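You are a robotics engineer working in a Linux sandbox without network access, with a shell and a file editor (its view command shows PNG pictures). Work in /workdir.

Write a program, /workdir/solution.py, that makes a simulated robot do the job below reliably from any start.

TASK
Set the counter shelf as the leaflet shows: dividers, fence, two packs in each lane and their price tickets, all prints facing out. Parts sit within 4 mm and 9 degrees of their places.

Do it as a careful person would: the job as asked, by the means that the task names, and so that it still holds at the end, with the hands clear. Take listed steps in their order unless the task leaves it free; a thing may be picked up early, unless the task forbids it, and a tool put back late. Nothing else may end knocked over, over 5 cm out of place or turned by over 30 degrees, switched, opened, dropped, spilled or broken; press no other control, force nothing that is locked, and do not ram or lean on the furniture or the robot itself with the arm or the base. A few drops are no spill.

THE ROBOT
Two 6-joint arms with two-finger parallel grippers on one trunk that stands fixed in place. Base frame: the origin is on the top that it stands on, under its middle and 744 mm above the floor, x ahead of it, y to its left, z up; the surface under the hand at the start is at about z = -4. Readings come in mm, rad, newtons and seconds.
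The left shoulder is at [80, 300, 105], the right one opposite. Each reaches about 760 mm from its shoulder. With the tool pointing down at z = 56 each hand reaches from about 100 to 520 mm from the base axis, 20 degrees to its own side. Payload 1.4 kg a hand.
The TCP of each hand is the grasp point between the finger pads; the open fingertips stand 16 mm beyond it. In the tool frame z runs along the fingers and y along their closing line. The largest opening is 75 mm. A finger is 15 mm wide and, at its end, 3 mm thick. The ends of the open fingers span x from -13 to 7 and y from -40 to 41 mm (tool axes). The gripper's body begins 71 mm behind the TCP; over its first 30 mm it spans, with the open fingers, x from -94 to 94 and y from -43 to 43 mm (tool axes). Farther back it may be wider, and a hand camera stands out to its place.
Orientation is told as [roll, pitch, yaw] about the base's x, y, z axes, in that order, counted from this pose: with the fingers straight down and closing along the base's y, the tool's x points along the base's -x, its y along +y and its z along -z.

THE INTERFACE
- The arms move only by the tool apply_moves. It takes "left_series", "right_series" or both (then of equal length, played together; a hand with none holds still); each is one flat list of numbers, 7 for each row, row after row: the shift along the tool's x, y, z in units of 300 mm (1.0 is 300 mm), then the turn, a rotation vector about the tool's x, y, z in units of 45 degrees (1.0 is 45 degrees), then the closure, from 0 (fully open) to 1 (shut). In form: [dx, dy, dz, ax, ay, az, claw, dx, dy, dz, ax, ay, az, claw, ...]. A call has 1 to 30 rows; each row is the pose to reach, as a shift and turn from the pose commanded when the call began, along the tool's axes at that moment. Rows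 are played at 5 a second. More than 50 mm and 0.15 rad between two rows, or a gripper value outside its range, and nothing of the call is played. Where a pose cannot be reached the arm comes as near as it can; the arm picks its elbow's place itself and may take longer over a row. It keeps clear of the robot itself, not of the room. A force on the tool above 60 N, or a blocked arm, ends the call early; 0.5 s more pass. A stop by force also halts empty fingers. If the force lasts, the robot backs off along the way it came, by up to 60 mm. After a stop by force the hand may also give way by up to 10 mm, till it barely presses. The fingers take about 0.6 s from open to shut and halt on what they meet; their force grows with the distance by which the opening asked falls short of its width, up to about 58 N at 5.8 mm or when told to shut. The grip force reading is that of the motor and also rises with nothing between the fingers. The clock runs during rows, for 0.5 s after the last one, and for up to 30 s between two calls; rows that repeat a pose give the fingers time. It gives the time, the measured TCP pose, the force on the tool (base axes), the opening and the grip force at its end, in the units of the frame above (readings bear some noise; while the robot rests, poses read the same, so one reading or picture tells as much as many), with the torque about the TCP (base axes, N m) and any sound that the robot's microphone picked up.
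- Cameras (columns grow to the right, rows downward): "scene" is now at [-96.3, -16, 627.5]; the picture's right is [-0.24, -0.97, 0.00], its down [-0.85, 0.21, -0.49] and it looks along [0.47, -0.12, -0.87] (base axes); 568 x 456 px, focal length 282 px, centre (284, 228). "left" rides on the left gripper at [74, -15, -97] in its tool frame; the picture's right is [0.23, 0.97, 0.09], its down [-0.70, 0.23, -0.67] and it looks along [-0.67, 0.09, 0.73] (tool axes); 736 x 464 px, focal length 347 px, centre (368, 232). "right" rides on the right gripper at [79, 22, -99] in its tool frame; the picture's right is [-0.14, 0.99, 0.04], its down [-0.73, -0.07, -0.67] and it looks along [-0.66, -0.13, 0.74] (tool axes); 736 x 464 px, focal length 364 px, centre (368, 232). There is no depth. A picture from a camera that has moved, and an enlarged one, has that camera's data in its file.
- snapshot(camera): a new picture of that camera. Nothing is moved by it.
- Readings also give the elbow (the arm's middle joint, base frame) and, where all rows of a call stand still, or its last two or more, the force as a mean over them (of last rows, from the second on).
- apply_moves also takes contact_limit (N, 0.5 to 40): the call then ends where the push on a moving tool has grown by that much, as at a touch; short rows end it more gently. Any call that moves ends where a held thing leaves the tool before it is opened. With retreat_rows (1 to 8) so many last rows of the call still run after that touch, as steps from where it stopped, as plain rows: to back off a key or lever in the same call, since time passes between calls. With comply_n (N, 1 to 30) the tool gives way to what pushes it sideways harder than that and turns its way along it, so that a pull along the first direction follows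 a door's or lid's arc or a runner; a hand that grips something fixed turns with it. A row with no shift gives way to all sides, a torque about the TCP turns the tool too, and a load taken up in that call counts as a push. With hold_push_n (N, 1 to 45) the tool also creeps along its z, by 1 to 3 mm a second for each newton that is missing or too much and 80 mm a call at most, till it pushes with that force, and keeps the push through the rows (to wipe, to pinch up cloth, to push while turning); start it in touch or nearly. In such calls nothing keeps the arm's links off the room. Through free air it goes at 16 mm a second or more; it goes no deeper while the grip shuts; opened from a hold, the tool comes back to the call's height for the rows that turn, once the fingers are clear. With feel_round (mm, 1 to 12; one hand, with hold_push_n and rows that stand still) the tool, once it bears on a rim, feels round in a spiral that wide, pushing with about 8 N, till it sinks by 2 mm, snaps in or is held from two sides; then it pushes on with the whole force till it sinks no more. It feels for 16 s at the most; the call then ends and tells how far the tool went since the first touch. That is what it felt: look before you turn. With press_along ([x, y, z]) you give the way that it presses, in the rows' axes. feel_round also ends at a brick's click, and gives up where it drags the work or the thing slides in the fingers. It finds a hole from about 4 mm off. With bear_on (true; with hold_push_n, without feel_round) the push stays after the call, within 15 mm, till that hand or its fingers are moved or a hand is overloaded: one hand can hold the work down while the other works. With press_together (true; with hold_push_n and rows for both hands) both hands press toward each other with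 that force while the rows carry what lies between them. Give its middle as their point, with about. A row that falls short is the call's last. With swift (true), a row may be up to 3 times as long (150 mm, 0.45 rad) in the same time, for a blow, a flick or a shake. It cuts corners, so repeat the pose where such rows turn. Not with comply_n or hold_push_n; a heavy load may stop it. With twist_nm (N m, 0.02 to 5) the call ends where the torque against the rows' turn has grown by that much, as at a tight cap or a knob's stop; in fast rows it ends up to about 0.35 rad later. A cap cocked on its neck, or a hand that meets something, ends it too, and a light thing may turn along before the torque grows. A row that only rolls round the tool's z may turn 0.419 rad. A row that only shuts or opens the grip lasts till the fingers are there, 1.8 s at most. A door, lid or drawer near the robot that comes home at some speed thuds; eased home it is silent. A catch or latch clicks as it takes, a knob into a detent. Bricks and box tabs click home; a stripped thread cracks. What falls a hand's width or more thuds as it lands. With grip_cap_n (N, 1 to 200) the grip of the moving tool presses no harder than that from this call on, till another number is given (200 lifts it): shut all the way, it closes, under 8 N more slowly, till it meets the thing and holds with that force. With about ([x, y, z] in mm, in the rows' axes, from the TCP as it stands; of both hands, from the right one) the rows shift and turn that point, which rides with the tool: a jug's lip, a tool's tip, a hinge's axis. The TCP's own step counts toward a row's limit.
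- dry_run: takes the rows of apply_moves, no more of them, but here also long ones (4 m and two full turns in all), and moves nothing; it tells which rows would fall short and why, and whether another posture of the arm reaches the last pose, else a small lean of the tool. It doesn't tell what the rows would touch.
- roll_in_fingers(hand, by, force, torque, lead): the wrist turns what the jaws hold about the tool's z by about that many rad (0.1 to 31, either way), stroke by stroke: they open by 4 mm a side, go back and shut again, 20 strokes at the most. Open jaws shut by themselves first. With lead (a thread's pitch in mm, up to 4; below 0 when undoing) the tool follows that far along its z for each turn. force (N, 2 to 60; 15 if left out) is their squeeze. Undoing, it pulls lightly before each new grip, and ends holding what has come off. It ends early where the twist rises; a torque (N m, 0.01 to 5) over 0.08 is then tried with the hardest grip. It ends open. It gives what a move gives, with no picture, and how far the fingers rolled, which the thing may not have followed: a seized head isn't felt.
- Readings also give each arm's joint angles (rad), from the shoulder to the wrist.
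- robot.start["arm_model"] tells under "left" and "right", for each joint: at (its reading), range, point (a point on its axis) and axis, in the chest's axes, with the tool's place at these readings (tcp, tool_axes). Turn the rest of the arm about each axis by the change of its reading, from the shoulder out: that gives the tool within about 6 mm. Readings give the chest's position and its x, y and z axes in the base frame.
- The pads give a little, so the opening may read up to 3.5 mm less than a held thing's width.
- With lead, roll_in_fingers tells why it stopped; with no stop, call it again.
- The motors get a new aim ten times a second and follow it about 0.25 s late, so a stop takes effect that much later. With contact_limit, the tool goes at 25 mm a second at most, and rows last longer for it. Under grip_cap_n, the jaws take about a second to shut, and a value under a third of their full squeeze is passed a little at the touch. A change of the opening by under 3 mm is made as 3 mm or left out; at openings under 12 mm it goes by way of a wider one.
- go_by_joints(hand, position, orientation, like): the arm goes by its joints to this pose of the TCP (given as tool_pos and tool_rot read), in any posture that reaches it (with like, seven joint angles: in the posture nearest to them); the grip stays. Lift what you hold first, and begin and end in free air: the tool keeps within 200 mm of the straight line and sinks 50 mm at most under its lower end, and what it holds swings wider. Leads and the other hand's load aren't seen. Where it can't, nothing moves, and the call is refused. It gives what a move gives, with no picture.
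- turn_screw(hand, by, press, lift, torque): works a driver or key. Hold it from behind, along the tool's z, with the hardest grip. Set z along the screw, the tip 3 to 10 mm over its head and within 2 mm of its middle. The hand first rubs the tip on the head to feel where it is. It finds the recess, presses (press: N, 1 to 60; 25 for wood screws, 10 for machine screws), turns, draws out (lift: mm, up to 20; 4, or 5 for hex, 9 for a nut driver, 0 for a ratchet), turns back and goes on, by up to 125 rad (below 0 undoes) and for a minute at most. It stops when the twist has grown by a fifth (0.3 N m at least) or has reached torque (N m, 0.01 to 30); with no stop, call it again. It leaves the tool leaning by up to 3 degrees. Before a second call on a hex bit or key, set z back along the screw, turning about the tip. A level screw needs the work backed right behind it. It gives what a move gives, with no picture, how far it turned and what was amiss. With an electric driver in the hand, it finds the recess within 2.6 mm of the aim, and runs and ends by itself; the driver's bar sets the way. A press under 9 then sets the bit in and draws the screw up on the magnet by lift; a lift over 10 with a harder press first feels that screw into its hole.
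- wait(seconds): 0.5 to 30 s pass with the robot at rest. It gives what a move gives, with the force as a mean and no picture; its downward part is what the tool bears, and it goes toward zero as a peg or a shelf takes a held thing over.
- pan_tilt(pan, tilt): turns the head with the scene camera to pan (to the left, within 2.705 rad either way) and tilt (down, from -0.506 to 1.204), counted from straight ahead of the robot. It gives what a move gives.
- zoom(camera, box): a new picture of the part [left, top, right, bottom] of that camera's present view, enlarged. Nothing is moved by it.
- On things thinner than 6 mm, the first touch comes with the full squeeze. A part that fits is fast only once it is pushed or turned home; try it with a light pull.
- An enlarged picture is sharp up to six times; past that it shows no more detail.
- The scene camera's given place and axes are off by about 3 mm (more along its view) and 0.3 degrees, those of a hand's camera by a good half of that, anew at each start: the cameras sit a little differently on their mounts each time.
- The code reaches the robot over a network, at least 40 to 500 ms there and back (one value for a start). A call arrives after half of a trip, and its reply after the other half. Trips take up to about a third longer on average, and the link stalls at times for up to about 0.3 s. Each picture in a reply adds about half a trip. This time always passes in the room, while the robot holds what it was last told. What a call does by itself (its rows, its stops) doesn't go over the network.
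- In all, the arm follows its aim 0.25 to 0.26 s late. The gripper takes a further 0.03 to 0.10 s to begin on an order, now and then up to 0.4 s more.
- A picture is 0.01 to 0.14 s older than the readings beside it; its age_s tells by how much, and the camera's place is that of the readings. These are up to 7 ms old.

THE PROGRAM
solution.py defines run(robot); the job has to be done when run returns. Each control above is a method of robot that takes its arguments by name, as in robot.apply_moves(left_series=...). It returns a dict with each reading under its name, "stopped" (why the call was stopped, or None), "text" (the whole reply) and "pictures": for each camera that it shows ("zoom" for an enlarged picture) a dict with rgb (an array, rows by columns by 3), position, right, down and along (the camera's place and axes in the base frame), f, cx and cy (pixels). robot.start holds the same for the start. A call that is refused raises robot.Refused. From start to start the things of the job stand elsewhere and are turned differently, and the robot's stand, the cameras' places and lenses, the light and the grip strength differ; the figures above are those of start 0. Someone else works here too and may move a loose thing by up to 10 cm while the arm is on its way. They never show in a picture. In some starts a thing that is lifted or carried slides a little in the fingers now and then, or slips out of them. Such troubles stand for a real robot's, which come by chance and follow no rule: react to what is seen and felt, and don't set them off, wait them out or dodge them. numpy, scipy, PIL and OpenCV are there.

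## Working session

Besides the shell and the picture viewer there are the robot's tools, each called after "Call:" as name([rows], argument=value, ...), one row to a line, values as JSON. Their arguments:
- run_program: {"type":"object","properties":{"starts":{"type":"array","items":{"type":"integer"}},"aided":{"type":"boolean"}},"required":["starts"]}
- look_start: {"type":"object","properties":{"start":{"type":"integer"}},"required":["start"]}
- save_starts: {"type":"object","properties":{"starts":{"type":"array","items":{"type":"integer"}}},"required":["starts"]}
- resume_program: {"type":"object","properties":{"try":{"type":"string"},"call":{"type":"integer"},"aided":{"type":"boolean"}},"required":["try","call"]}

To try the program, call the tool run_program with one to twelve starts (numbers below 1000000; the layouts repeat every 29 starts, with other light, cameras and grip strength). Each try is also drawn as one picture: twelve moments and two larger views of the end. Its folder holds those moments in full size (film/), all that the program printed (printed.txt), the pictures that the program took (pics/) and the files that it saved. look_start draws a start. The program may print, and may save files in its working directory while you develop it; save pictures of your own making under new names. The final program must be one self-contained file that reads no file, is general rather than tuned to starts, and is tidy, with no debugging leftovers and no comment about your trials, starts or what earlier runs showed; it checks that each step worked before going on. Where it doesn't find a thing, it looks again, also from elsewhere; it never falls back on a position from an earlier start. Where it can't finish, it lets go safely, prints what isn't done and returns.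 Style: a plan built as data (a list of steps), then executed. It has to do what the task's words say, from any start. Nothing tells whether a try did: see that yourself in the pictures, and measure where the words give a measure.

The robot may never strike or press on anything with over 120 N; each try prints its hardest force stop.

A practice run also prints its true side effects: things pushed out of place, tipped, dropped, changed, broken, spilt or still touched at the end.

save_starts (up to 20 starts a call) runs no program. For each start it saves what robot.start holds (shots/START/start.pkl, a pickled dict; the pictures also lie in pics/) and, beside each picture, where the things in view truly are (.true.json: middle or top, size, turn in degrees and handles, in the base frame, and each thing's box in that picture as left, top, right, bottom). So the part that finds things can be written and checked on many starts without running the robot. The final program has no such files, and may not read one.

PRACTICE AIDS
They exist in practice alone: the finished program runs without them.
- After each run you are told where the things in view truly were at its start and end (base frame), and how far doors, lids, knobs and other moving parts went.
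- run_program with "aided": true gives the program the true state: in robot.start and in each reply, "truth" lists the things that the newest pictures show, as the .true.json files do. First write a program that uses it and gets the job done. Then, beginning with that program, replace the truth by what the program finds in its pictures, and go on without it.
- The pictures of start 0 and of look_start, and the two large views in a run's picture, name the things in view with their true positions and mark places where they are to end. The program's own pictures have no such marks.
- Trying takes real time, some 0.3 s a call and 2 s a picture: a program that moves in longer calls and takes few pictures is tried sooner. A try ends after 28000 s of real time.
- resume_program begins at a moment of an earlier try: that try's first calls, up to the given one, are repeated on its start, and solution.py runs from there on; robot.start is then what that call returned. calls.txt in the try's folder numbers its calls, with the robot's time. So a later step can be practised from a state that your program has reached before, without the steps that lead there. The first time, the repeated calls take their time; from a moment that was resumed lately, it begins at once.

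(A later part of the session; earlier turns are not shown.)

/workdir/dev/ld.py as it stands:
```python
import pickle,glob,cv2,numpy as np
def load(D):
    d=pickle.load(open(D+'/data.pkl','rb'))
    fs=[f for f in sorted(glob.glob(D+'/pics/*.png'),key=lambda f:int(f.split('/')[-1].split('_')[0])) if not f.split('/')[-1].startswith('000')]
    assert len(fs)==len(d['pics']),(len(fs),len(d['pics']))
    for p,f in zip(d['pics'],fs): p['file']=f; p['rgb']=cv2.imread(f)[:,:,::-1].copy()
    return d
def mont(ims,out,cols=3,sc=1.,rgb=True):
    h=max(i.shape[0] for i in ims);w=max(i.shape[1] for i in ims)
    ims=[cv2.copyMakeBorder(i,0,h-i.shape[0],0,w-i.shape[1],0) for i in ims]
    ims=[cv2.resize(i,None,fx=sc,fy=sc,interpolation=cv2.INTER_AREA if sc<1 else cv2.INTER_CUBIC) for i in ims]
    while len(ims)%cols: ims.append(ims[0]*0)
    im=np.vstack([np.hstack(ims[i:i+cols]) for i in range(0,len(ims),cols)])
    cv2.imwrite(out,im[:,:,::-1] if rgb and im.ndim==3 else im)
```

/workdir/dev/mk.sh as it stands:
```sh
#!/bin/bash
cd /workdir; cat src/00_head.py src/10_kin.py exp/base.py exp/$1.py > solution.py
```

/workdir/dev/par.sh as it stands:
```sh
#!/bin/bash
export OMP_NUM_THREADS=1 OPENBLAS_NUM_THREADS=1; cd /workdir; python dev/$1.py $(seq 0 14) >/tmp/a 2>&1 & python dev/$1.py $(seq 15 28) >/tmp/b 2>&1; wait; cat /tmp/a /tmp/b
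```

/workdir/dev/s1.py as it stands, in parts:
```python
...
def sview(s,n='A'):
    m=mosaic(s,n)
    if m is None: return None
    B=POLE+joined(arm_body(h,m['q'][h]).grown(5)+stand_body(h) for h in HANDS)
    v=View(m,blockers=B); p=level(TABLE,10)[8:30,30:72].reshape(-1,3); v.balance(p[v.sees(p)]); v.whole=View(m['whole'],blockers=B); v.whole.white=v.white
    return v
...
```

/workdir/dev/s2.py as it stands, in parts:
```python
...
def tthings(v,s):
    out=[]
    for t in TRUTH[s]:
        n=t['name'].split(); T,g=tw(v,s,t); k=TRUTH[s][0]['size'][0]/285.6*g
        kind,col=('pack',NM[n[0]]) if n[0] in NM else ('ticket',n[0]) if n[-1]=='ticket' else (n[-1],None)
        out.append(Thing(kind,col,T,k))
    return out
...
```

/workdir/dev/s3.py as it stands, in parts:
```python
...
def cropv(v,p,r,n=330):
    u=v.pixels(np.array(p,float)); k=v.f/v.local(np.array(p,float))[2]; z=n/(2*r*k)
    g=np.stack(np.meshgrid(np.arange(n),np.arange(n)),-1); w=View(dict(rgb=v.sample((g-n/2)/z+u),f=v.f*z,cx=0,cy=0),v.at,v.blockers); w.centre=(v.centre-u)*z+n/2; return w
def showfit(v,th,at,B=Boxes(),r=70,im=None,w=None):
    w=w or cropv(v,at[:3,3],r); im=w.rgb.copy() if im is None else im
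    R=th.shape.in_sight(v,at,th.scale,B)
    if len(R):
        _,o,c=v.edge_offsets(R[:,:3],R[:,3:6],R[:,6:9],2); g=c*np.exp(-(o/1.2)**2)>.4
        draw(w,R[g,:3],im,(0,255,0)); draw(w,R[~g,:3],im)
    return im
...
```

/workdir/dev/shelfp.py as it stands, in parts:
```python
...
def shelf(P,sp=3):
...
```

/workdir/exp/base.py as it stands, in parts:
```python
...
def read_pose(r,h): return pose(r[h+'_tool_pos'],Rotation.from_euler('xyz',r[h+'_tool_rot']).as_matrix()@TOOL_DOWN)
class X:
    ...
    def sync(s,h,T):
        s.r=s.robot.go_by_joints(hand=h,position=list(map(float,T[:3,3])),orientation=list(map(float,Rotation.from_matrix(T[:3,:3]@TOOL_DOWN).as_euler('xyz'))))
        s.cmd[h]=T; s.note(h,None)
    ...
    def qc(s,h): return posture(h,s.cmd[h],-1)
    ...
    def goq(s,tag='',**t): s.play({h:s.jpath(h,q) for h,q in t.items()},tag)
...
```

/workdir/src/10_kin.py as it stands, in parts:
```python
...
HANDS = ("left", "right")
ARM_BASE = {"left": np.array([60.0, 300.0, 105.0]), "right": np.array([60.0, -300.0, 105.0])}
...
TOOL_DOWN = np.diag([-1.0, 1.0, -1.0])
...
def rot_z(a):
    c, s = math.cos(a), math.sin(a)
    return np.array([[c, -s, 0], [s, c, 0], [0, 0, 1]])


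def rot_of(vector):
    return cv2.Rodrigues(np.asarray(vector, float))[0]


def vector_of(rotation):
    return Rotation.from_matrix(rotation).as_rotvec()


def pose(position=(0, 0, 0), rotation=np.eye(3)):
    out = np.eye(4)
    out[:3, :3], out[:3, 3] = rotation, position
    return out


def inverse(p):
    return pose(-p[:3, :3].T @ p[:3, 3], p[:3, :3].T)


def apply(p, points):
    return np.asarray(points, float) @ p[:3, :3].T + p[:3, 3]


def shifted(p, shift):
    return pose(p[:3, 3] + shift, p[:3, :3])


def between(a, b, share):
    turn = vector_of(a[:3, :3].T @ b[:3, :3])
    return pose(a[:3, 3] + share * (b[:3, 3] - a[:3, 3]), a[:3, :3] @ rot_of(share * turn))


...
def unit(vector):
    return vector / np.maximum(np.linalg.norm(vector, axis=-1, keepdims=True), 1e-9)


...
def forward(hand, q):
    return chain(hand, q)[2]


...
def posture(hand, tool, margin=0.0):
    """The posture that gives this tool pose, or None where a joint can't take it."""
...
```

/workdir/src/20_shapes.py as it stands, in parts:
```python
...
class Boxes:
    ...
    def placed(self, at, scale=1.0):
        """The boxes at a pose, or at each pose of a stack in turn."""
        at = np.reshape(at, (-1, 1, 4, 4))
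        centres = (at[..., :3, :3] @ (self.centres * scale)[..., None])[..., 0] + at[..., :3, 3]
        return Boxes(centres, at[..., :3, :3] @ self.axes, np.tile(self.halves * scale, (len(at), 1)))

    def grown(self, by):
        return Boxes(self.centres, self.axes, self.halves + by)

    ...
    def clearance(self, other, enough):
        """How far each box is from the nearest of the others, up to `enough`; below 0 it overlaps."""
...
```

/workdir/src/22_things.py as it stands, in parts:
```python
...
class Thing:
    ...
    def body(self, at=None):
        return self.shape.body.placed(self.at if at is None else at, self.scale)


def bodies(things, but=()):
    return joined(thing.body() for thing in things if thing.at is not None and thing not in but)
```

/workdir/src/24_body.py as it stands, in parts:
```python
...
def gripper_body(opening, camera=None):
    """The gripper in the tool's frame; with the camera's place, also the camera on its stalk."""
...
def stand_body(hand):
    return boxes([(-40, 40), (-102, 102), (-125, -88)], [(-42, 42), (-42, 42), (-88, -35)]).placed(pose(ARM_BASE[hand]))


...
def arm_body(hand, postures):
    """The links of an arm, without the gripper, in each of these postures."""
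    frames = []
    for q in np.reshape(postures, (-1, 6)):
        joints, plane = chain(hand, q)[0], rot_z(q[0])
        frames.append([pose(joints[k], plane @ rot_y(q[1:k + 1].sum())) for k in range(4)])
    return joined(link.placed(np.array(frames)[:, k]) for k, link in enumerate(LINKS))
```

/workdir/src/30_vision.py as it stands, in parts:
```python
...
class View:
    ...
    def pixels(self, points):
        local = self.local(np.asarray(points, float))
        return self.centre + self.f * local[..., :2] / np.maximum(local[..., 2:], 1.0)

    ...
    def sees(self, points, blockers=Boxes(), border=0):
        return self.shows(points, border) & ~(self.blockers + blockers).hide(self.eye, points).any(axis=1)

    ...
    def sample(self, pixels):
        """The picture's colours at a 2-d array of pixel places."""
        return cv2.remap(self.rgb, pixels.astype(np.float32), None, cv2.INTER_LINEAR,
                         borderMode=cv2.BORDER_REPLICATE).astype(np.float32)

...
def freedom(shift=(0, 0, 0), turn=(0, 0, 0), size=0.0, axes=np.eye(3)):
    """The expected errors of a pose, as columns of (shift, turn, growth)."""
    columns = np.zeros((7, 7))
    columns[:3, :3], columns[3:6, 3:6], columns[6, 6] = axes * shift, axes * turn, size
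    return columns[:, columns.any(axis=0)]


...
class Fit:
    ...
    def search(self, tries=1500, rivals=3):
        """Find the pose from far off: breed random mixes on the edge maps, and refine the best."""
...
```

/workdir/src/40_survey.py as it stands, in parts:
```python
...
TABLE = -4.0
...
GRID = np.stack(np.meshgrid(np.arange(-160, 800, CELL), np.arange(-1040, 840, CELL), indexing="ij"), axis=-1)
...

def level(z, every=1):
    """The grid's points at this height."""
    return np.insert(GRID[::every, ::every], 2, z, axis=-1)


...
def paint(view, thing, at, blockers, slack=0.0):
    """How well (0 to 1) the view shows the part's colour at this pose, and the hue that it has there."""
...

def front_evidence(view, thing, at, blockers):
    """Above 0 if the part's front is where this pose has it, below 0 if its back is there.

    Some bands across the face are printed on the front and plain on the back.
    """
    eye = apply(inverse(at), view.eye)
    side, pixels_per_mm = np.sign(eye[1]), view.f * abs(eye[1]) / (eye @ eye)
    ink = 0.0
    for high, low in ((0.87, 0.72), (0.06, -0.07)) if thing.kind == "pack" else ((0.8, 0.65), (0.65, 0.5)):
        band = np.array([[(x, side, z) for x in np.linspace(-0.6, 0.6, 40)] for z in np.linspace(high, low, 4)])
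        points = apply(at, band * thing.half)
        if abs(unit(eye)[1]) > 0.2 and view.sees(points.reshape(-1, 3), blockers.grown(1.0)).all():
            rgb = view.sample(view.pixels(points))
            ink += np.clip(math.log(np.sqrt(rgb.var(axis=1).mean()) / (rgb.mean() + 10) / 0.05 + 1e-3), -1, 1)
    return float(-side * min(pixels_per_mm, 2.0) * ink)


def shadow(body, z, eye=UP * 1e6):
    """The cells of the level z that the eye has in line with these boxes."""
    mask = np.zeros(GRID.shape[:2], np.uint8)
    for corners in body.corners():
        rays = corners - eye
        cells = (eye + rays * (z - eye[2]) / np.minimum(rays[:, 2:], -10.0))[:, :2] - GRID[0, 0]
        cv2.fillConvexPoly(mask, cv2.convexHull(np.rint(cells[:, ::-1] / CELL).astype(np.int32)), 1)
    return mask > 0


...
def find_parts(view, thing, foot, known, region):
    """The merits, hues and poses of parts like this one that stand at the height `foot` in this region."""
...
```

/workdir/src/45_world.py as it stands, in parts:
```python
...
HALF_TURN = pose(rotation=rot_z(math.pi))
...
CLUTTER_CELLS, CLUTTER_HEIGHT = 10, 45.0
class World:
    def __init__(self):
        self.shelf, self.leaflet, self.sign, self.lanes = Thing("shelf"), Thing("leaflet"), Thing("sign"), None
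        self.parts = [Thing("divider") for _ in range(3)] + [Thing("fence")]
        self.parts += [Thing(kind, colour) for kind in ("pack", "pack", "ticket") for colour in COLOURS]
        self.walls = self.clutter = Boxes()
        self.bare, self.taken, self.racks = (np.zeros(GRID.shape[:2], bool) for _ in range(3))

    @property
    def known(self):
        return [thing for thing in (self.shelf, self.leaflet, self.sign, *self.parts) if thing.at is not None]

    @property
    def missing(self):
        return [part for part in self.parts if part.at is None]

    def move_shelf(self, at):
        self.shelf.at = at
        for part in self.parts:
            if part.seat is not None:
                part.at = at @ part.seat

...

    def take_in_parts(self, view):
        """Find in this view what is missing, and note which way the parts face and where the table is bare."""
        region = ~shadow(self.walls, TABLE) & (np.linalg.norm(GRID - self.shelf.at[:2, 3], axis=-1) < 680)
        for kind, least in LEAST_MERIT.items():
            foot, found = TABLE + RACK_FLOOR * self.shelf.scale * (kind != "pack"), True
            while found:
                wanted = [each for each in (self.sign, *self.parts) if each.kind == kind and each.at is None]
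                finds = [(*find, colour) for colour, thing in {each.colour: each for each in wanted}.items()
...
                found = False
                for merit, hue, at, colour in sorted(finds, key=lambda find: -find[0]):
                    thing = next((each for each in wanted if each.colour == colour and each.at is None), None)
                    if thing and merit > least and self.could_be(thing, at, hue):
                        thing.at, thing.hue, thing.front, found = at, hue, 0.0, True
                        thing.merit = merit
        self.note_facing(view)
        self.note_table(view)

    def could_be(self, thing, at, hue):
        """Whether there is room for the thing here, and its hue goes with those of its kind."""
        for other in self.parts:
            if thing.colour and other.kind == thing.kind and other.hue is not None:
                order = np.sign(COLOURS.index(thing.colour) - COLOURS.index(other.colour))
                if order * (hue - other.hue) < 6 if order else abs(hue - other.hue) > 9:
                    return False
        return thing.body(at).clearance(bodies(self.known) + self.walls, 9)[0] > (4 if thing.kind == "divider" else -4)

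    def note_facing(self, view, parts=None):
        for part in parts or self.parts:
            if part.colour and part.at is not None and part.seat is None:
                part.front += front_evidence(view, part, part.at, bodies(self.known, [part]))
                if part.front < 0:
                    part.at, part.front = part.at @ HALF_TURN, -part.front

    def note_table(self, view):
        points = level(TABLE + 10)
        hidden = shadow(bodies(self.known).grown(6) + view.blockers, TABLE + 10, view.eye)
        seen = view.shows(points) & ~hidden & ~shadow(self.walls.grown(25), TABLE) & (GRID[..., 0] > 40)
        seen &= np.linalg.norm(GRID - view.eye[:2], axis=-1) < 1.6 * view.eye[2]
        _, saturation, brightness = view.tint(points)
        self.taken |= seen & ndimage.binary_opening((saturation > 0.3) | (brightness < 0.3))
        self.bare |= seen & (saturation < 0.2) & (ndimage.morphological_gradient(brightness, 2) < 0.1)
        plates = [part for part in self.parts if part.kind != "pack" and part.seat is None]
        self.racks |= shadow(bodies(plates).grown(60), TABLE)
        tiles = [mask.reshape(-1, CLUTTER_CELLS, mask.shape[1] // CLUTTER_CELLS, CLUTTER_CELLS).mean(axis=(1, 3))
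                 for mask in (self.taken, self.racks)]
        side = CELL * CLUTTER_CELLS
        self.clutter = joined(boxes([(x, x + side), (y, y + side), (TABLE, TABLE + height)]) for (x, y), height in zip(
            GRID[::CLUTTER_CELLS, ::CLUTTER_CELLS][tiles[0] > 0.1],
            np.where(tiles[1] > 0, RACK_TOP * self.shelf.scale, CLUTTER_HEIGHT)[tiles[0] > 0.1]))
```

View /workdir/v/a.png

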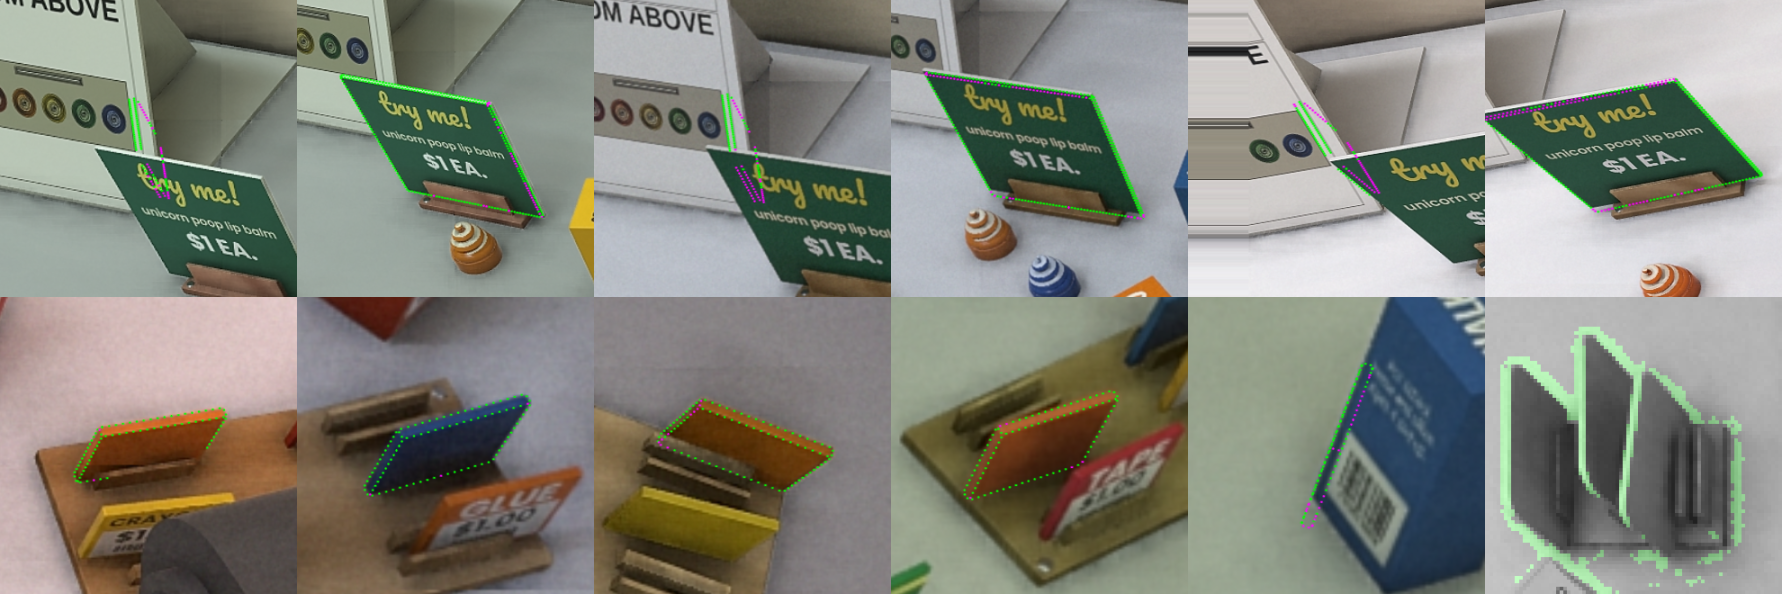

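```bash
cd /workdir && python - <<'E'
s=open('src/40_survey.py').read()
s=s.replace('''            ink += np.clip(math.log(np.sqrt(rgb.var(axis=1).mean()) / (rgb.mean() + 10) / 0.05 + 1e-3), -1, 1)
''','''            detail = np.std(rgb - ndimage.gaussian_filter1d(rgb, 4, axis=1)) / (rgb.mean() + 10)
            ink += np.clip(math.log(detail / 0.035 + 1e-3), -1, 1)
''')
open('src/40_survey.py','w').write(s)
s=open('src/45_world.py').read()
s=s.replace('''        region = ~shadow(self.walls, TABLE) & (np.linalg.norm(GRID - self.shelf.at[:2, 3], axis=-1) < 680)
        for kind, least in LEAST_MERIT.items():
''','''        for kind, (least, radius) in SOUGHT.items():
            region = ~shadow(self.walls, TABLE) & (np.linalg.norm(GRID - self.shelf.at[:2, 3], axis=-1) < radius)
''').replace('''LEAST_MERIT = {"pack": 0.6, "sign": 0.3, "fence": 0.45, "divider": 0.68, "ticket": 0.5}''','''# The least merit of a find, and how far from the shelf it is looked for.
SOUGHT = {"pack": (0.6, 700), "sign": (0.3, 800), "fence": (0.45, 500), "divider": (0.55, 480), "ticket": (0.55, 500)}''')
s=s.replace('''                        thing.merit = merit
''','''                        thing.merit = merit
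                        for plate in self.loose_plates if kind == "pack" else ():
                            if plate.body().clearance(thing.body(), 9)[0] < 1:
                                plate.at = plate.hue = None
''')
s=s.replace('''        return thing.body(at).clearance(bodies(self.known) + self.walls, 9)[0] > (4 if thing.kind == "divider" else -4)
''','''        others = bodies(self.known, self.loose_plates if thing.kind == "pack" else ())
        return thing.body(at).clearance(others + self.walls, 9)[0] > (4 if thing.kind == "divider" else -4)
''')
s=s.replace('''    def move_shelf''','''    @property
    def loose_plates(self):
        return [part for part in self.parts if part.kind != "pack" and part.at is not None and part.seat is None]

    def move_shelf''')
s=s.replace('''        plates = [part for part in self.parts if part.kind != "pack" and part.seat is None]
        self.racks |= shadow(bodies(plates).grown(60), TABLE)
''','''        self.racks |= shadow(bodies(self.loose_plates).grown(60), TABLE)
''')
s=s.replace('''            if part.colour and part.at is not None and part.seat is None:
                part.front += front_evidence(view, part, part.at, bodies(self.known, [part]))
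''','''            if part.kind != "divider" and part.at is not None and part.seat is None:
                part.front += front_evidence(view, part, part.at, bodies(self.known, [part]))
''')
open('src/45_world.py','w').write(s)
E
dev/par.sh w1 | awk 'NF>4'
cat > dev/w3.py <<'E'
from s3 import *
ims=[]
for s in (3,7,10,14,22,24):
    W=pickle.load(open(f'dev/cache/w{s}.pkl','rb')); v=sview(s)
    im=v.sample(v.pixels(level(TABLE+10))); im[W.bare]*=(.8,1.1,.8); im[W.taken]=(255,0,255)
    for B,c in ((W.clutter[W.clutter.halves[:,2]>15],(255,0,0)),(W.clutter[W.clutter.halves[:,2]<15],(255,255,0)),(bodies(W.known),(0,0,255))):
        m=shadow(B,0); im[m&~ndimage.binary_erosion(m)]=c
    j=int((W.shelf.at[1,3]+1040)/2); ims.append(im[30:440,max(0,j-300):max(0,j-300)+620][::-1,::-1].clip(0,255).astype(np.uint8))
mont(ims,'v/a.png',3)
ims=[]
for s in (0,6,7,10,14,22,23,28):
    W=pickle.load(open(f'dev/cache/w{s}.pkl','rb')); v=sview(s,'AB'[s==14]); p=W.parts[3]; ims.append(cropv(v,apply(p.at,[110,0,0]),40,220).rgb)
mont(ims,'v/b.png',8)
E
python dev/w3.py
```

```text
0 B 8  35  MISS(yellow ticket) MISS(blue ticket)
7 B 9  127  MISS(red pack)
11 B 8  136  OFF(divider 10 -1 m0.82)
15 B 11  77  MISS(divider)
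18 B 10  61  MISS(divider)
19 B 10  103  MISS(orange pack)
20 B 9  59  MISS(divider)
```

View /workdir/v/a.png

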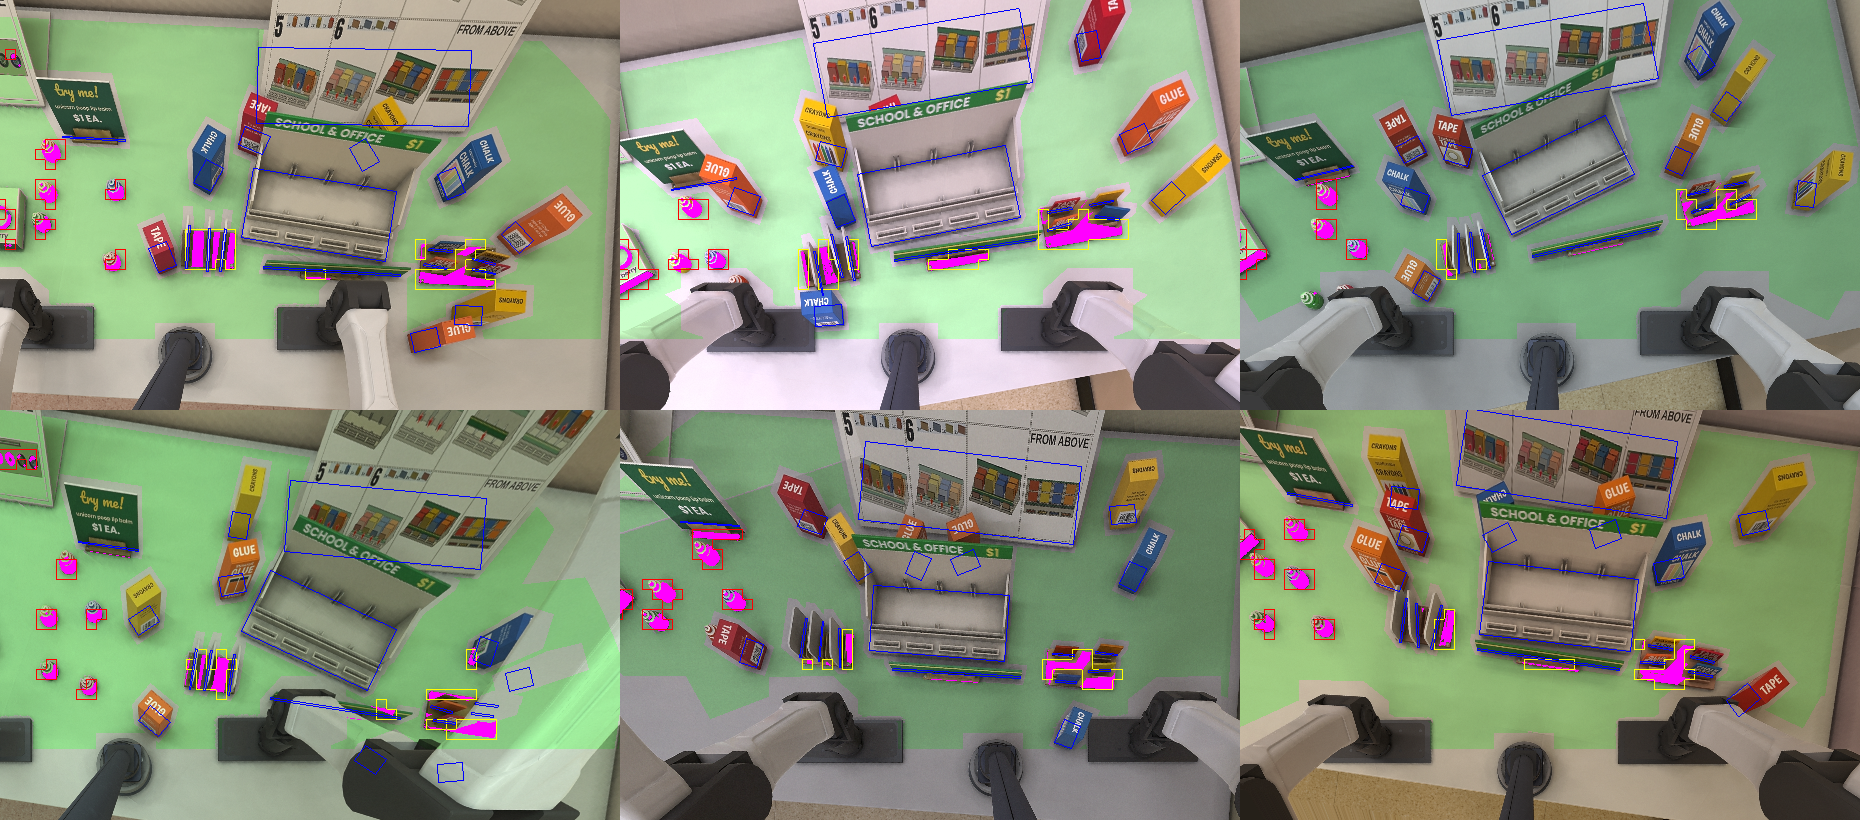

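View /workdir/v/b.png

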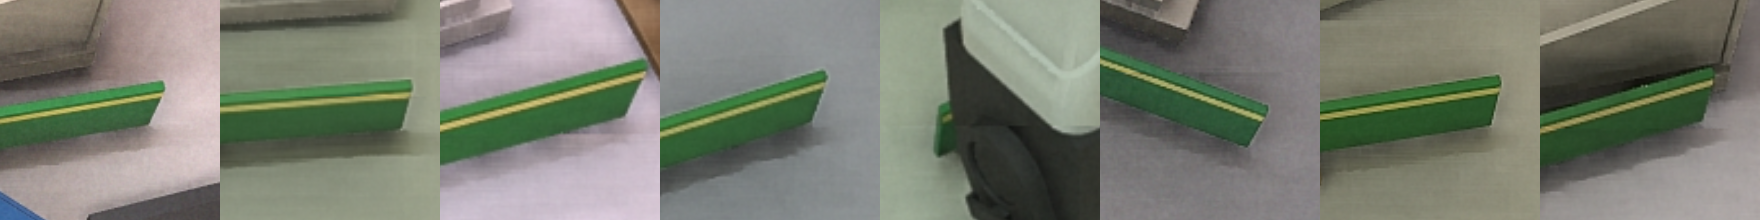

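```bash
cd /workdir && python - <<'E'
s=open('src/40_survey.py').read()
a=s.index('def front_evidence'); b=s.index('def shadow')
s=s[:a]+'''def front_evidence(view, thing, at, blockers):
    """Above 0 if the part's front is where this pose has it, below 0 if its back is there."""
    eye = apply(inverse(at), view.eye)
    side, pixels_per_mm = np.sign(eye[1]), view.f * abs(eye[1]) / (eye @ eye)
    ink = 0.0
    for start, end, width in PRINTED_STRIPS[thing.kind]:
        strip = np.linspace(start, end, 40) + np.linspace((0, 0), width, 4)[:, None]
        points = apply(at, np.insert(strip, 1, side, axis=-1) * thing.half)
        if abs(unit(eye)[1]) > 0.2 and view.sees(points.reshape(-1, 3), blockers.grown(1.0)).all():
            rgb = view.sample(view.pixels(points))
            detail = np.std(rgb - ndimage.gaussian_filter1d(rgb, 4, axis=1)) / (rgb.mean() + 10)
            ink += np.clip(math.log(detail / 0.035 + 1e-3), -1, 1)
    return float(-side * min(pixels_per_mm, 2.0) * ink)


'''+s[b:]
s=s.replace('''

def level(z''','''
# Strips of a face (start, end, width; in half sizes) that are printed on the front and plain on the back.
PRINTED_STRIPS = {"pack": [((-0.6, z), (0.6, z), (0, 0.14)) for z in (0.72, -0.07)],
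                  "ticket": [((-0.6, z), (0.6, z), (0, 0.15)) for z in (0.65, 0.5)],
                  "fence": [((x, 0.05), (x, 0.9), (0.1, 0)) for x in (-0.7, 0.6)]}


def level(z''',1).replace('''}

# Strips''','''}
# Strips''')
open('src/40_survey.py','w').write(s)
E
cat > dev/w3.py <<'E'
from s3 import *
ims=[]
for s in (15,18,20,11):
    W=pickle.load(open(f'dev/cache/w{s}.pkl','rb')); v=sview(s); TT=tthings(v,s); d=(W.shelf.at-TT[0].at)[:3,3]
    P=[p for p in W.parts[:3] if p.at is not None]
    t=max([t for t in TT if t.kind=='divider'],key=lambda t:min(np.linalg.norm((t.at-p.at)[:2,3]+d[:2]) for p in P)); t.at=shifted(t.at,d); t.scale=P[0].scale; t.at[2,3]=P[0].at[2,3]
    K=[k for k in W.known if k is not W.parts[2]]
    f=Fit([v],t.shape,t.at,t.scale,freedom((3,3,.5),(0,0,.03)),blockers=bodies(K)).search(400)
    c=find_parts(v,t,TABLE+6*t.scale,K,np.linalg.norm(GRID-t.at[:2,3],axis=-1)<100)
    print(s,f.support,paint(v,t,f.at,bodies(K)),f.seen/len(t.shape.rows),[(round(e[0],2),(e[2]-t.at)[:2,3].round()) for e in c][:4],t.body(f.at).clearance(bodies(K),9))
    ims.append(showfit(v,t,f.at,bodies(K)))
mont(ims,'v/a.png',4)
E
python dev/w3.py
```

```text
15 0.8213643439156777 (np.float64(1.0), 0.0) 0.75 [(np.float64(0.82), array([0., 2.])), (np.float64(0.35), array([-37.,   8.]))] [9.]
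18 0.663297495858597 (np.float64(1.0), 0.0) 0.75 [(np.float64(0.43), array([-3., -6.])), (np.float64(0.44), array([-4., -7.])), (np.float64(0.31), array([-66., -28.])), (np.float64(0.67), array([ 1., -1.]))] [9.]
20 0.8880732055464111 (np.float64(1.0), 0.0) 0.75 [(np.float64(0.89), array([ 1., -2.])), (np.float64(0.89), array([ 1., -2.])), (np.float64(0.89), array([ 1., -2.])), (np.float64(0.54), array([-10.,  -1.]))] [9.]
11 0.8003751936976411 (np.float64(1.0), 0.0) 0.75 [(np.float64(0.82), array([-9.,  2.])), (np.float64(0.61), array([-27.,   2.])), (np.float64(0.83), array([-6.,  3.])), (np.float64(0.55), array([-39.,   2.]))] [9.]
```

```bash
cd /workdir && python - <<'E'
s=open('src/45_world.py').read()
a=s.index('    def take_in_parts'); b=s.index('    def could_be')
s=s[:a]+'''    def take_in_parts(self, view):
        """Find in this view what is missing, and note which way the parts face and where the table is bare."""
        for kind, (least, radius) in SOUGHT.items():
            region = ~shadow(self.walls, TABLE) & (np.linalg.norm(GRID - self.shelf.at[:2, 3], axis=-1) < radius)
            self.seek(view, kind, least, region)
            fellows = [plate for plate in self.loose_plates if plate.kind == kind]
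            self.seek(view, kind, least, shadow(bodies(fellows).grown(90), TABLE) if fellows else region)
        self.note_facing(view)
        self.note_table(view)

    def seek(self, view, kind, least, region):
        wanted = [each for each in (self.sign, *self.parts) if each.kind == kind and each.at is None]
        foot = TABLE + RACK_FLOOR * self.shelf.scale * (kind != "pack")
        finds = [(*find, colour) for colour, thing in {each.colour: each for each in wanted}.items()
                 for find in find_parts(view, thing, foot, self.known, region)]
        for merit, hue, at, colour in sorted(finds, key=lambda find: -find[0]):
            thing = next((each for each in wanted if each.colour == colour and each.at is None), None)
            if thing and merit > least and self.could_be(thing, at, hue):
                for plate in self.loose_plates if kind == "pack" else ():
                    if plate.body().clearance(thing.body(at), 9)[0] < 1:
                        plate.at = plate.hue = None
                thing.at, thing.hue, thing.front = at, hue, 0.0
                thing.merit = merit

'''+s[b:]
open('src/45_world.py','w').write(s)
E
cat > exp/e5.py <<'E'
def run(robot):
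    x=X(robot); rnd=np.random.default_rng(1); out=[]
    for h in HANDS:
        q=x.q(h); q[1]-=.12; x.sync(h,forward(h,q))
    x.goq(None,**{h:[x.qc(h)[0],x.qc(h)[1]-.4,1.25,1.3,0,x.qc(h)[5]] for h in HANDS})
    x.goq(None,left=[0,0.1,1.5,1.2,0,0],right=[0,-0.6,1.5,-0.2,0,0])
    h='left'; mount=inverse(read_pose(robot.start,h))@pose(robot.start['pictures'][h]['position'])
    for az in (0,-1.4):
        x.goq(None,left=[az,0.1,1.5,1.2,0,0]) if az==0 else x.goq(None,left=[az,-.2,1.7,1.3,0,0])
        n=0
        while n<220:
            r=rnd.uniform(70,260) if n%3 else rnd.uniform(200,450); a=az+rnd.uniform(-.7,.7); tl=rnd.uniform(0,.8); d=rnd.uniform(0,6.3)
            T=pose(ARM_BASE[h]*[1,1,0]+[r*math.cos(a),r*math.sin(a),rnd.uniform(30,170)],rot_of([tl*math.cos(d),tl*math.sin(d),0])@rot_z(a+rnd.uniform(-2,2))@TOOL_DOWN)
            q=posture(h,T,.03)
            if q is None or any(posture(h,between(x.cmd[h],T,t),.02) is None for t in np.linspace(0,1,20)): continue
            n+=1; D=inverse(x.cmd[h])@T
            r=robot.dry_run(left_series=[*map(float,D[:3,3]/300),*map(float,vector_of(D[:3,:3])/(math.pi/4)),.2])
            out.append((q,r['text']))
    pickle.dump((mount,out),open('dry.pkl','wb'))
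    robot.pan_tilt(pan=2.6,tilt=-.5)
E
dev/mk.sh e5; (dev/par.sh w1 | awk 'NF>4' > /tmp/w1.txt &) 
```

```text
(no output)
```

Call:
run_program(starts=[16], aided=true)

```text
start 16: the program ran to its end; ended at 42 s after 447 calls; force stops 0; side effects: none; picture: runs/017_start16/film.png
truly, at the start (base frame, mm): counter shelf middle [373.0, 41.0, 59.0], turned -71.0 degrees; shelf divider middle [330.0, 353.0, 27.0], turned -102.0 degrees; shelf divider middle [334.0, 324.0, 27.0], turned -111.0 degrees; shelf divider middle [300.0, 299.0, 27.0], turned -111.0 degrees; front fence middle [234.0, 75.0, 21.0], turned -102.0 degrees; tape pack middle [183.0, 117.0, 36.0], turned -103.0 degrees; tape pack middle [248.0, -285.0, 36.0], turned -173.0 degrees; red price ticket middle [194.0, -144.0, 21.0], turned -102.0 degrees; crayon box middle [353.0, -272.0, 44.0], turned 49.0 degrees; crayon box middle [237.0, 396.0, 44.0], turned 72.0 degrees; yellow price ticket middle [197.0, -228.0, 21.0], turned -87.0 degrees; chalk box middle [447.0, 289.0, 40.0], turned 168.0 degrees; chalk box middle [296.0, -165.0, 40.0], turned 60.0 degrees; blue price ticket middle [225.0, -142.0, 21.0], turned -85.0 degrees; glue stick pack middle [423.0, 408.0, 42.0], turned 95.0 degrees; glue stick pack middle [419.0, -383.0, 42.0], turned -60.0 degrees
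truly, at the end (base frame, mm): counter shelf middle [373.0, 41.0, 59.0], turned -71.0 degrees; shelf divider middle [330.0, 353.0, 27.0], turned -102.0 degrees; shelf divider middle [334.0, 324.0, 27.0], turned -111.0 degrees; shelf divider middle [300.0, 299.0, 27.0], turned -111.0 degrees; chalk box middle [447.0, 289.0, 40.0], turned 168.0 degrees; glue stick pack middle [423.0, 408.0, 42.0], turned 95.0 degrees
```

```bash
cd /workdir && cat /tmp/w1.txt; cat > dev/d1.py <<'E'
from lib import *
import re,collections
mount,out=pickle.load(open('runs/017_start16/dry.pkl','rb'))
C=collections.Counter(re.sub(r'-?[\d.]+','N',t) for q,t in out)
for k,n in C.most_common(): print(n,k[:400])
print([t for q,t in out if 'itself' in t or 'own' in t][:3])
E
python dev/d1.py
```

```text
316 every row is in reach
59 left hand would fall short: row N (row N: the arm would meet the robot's body; short by N mm and N rad; no clear posture reaches the last pose from here; it does with the tool turned by [N, N, N] rad about the base axes)
52 left hand would fall short: row N (row N: the arm would meet the robot's body; short by N mm and N rad; no clear posture reaches the last pose from here)
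13 left hand would fall short: row N (row N: the arm would meet the robot's body; short by N mm and N rad; another posture of the arm reaches the last pose)
[]
```

```bash
cd /workdir && cat > dev/d1.py <<'E'
from lib import *
import re,collections
mount,out=pickle.load(open('runs/017_start16/dry.pkl','rb'))
G=gripper_body(60,mount[:3,3]); R=[]
for q,t in out:
    g=G.placed(forward('left',q)); A=arm_body('left',q); S=stand_body('left')
    low=S+A[:3]
    c=lambda a,b:a.clearance(b,99).min()
    sh=re.search(r'short by ([\d.]+) mm and ([\d.]+)',t)
    R.append([c(g[:18],low),c(g[18:21],low),c(g[21:],low),c(g,A[3:6]),c(A[5:],S+A[:2]),c(g,POLE),float(sh[1]) if sh else -1,float(sh[2]) if sh else -1,*q[1:]])
R=np.array(R); bad=R[:,6]>=0
m=R[:,[0,1,2,4,5]].min(1)
print('bad with most clearance'); print(R[bad][np.argsort(-m[bad])][:22])
print('ok with least'); print(R[~bad][np.argsort(m[~bad])][:14])
print(np.sort(R[~bad,3])[:10])
for lo in range(-10,60,5): k=(m>=lo)&(m<lo+5); print(lo,k.sum(),bad[k].sum())
E
python dev/d1.py; cat /tmp/w1.txt
```

```text
bad with most clearance
[[ 99.    99.    99.    -6.77  99.    43.34 186.     0.73   0.55   1.32   1.32   0.29  -0.09]
 [ 99.    99.    99.     4.42  99.    31.81  87.     0.3    0.74   1.     1.48   0.     0.91]
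 [ 99.    99.    40.82  -5.61  99.    27.42  35.     0.16  -0.17   1.92   1.46   0.32   0.3 ]
 [ 98.41  99.    99.    -9.13  99.    27.17 153.     1.47   0.19   1.96   1.18   0.33  -0.87]
 [ 66.59  82.38  25.82  -6.45  99.    25.61  54.     0.42  -0.21   2.16   1.24   0.23  -0.38]
 [ 77.81  99.    99.   -12.22  99.    23.23 165.     1.54   0.14   2.11   1.08   0.35  -0.86]
 [ 99.    99.    99.     3.18  99.    23.06  91.     1.05   0.09   1.82   1.45  -0.02  -1.16]
 [ 99.    99.    99.    -6.09  99.    20.68 199.     1.15  -0.01   2.19   0.31   0.3   -0.74]
 [ 86.76  98.06  39.33  -7.66  99.    20.56  41.     0.33  -0.29   2.14   1.11  -0.13  -0.69]
 [ 99.    99.    42.54 -11.01  99.    20.03 146.     0.85  -0.19   2.34   0.7    0.14  -0.51]
 [ 59.    69.13  19.21  -1.67  99.    33.63  39.     0.26  -0.15   2.16   1.33  -0.11  -0.54]
 [ 16.3   15.81  54.52  -5.02  99.    99.     4.     0.02  -0.5    2.55   1.08   0.03   1.19]
 [ 14.87  30.81  59.52  -5.59  99.    50.44  29.     0.14  -0.36   2.45   1.11  -0.05   0.99]
 [ 99.    99.    99.    -6.49  99.    12.3   26.     0.56  -0.21   2.07   1.24   0.16  -1.51]
 [ 12.29  10.64  49.84  -7.84  99.    99.    11.     0.07  -0.65   2.6    1.07   0.13   1.33]
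 [ 57.37  81.52  99.    -8.09  99.    10.39 111.     0.93  -0.08   2.26   0.9    0.05  -1.02]
 [ 80.95  99.    99.    -2.67  99.     9.57  34.     0.47  -0.14   2.11   1.2   -0.01  -1.39]
 [ 99.    99.    99.     0.45  99.     9.47  61.     0.28   0.05   2.12   0.21  -0.03  -0.66]
 [ 82.37  80.13  98.83 -20.94  99.     8.98  42.     0.65  -0.22   2.38   0.93   0.59  -1.07]
 [ 71.4   96.38  99.    -5.05  99.     8.34  34.     0.44  -0.1    2.24   1.03  -0.    -1.72]
 [ 99.    99.    99.     3.57  99.     8.22  66.     0.23   0.57   1.05   1.48  -0.07   0.91]
 [  8.02  28.8   34.72  -4.62  99.    85.07   3.     0.02   0.02   2.35   1.32   0.3   -0.58]]
ok with least
[[ 21.3   33.6  -20.76  -3.54  99.    99.    -1.    -1.    -0.35   2.37   1.31  -0.12   0.05]
 [  0.6   -4.74 -18.04 -11.48  97.2   99.    -1.    -1.    -0.8    2.53   1.16   0.45   0.73]
 [  4.25   3.25 -16.22  -5.51  99.    99.    -1.    -1.    -0.91   2.45   1.29  -0.19   0.06]
 [ 18.13  23.04 -12.52  -3.91  99.    99.    -1.    -1.    -0.52   2.29   1.43  -0.28   0.03]
 [ 83.55  80.34 -10.56  -6.53  99.    99.    -1.    -1.    -0.4    2.39   0.96   0.03   0.21]
 [ 42.32  41.41 -10.31 -12.81  99.    99.    -1.    -1.    -0.34   2.37   1.17   0.41   0.56]
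 [ 19.03  35.69  -8.51  -6.4   99.    99.    -1.    -1.    -0.69   2.26   1.41   0.49  -0.15]
 [ 48.08  61.28  -7.81 -10.38  99.    99.    -1.    -1.    -0.23   2.27   1.33  -0.38  -0.2 ]
 [ 99.    99.    38.42 -13.25  99.    -7.05  -1.    -1.    -0.01   1.89   1.5   -0.72  -0.56]
 [ 74.95  51.82  -5.76  -8.91  80.85  99.    -1.    -1.    -0.86   2.72   0.56  -0.14  -0.56]
 [ 30.13  44.36  -5.28   0.87  99.    99.    -1.    -1.    -0.57   2.25   1.39   0.03   0.18]
 [ 55.13  57.95  -4.57  -8.34  99.    99.    -1.    -1.    -0.18   2.33   1.16  -0.18  -0.47]
 [ 76.    75.12  -3.25 -18.47  99.    99.    -1.    -1.    -0.59   2.36   0.93  -0.43  -0.49]
 [ 15.45  14.51  -0.86  -4.28  99.    99.    -1.    -1.    -0.63   2.36   1.31   0.2   -0.35]]
[-20.59 -20.32 -19.92 -19.67 -19.57 -19.38 -19.13 -18.54 -18.47 -18.29]
-10 11 6
-5 11 7
0 18 11
5 15 10
10 11 4
15 16 2
20 20 5
25 16 3
30 12 1
35 22 0
40 10 1
45 17 0
50 8 0
55 11 0
```

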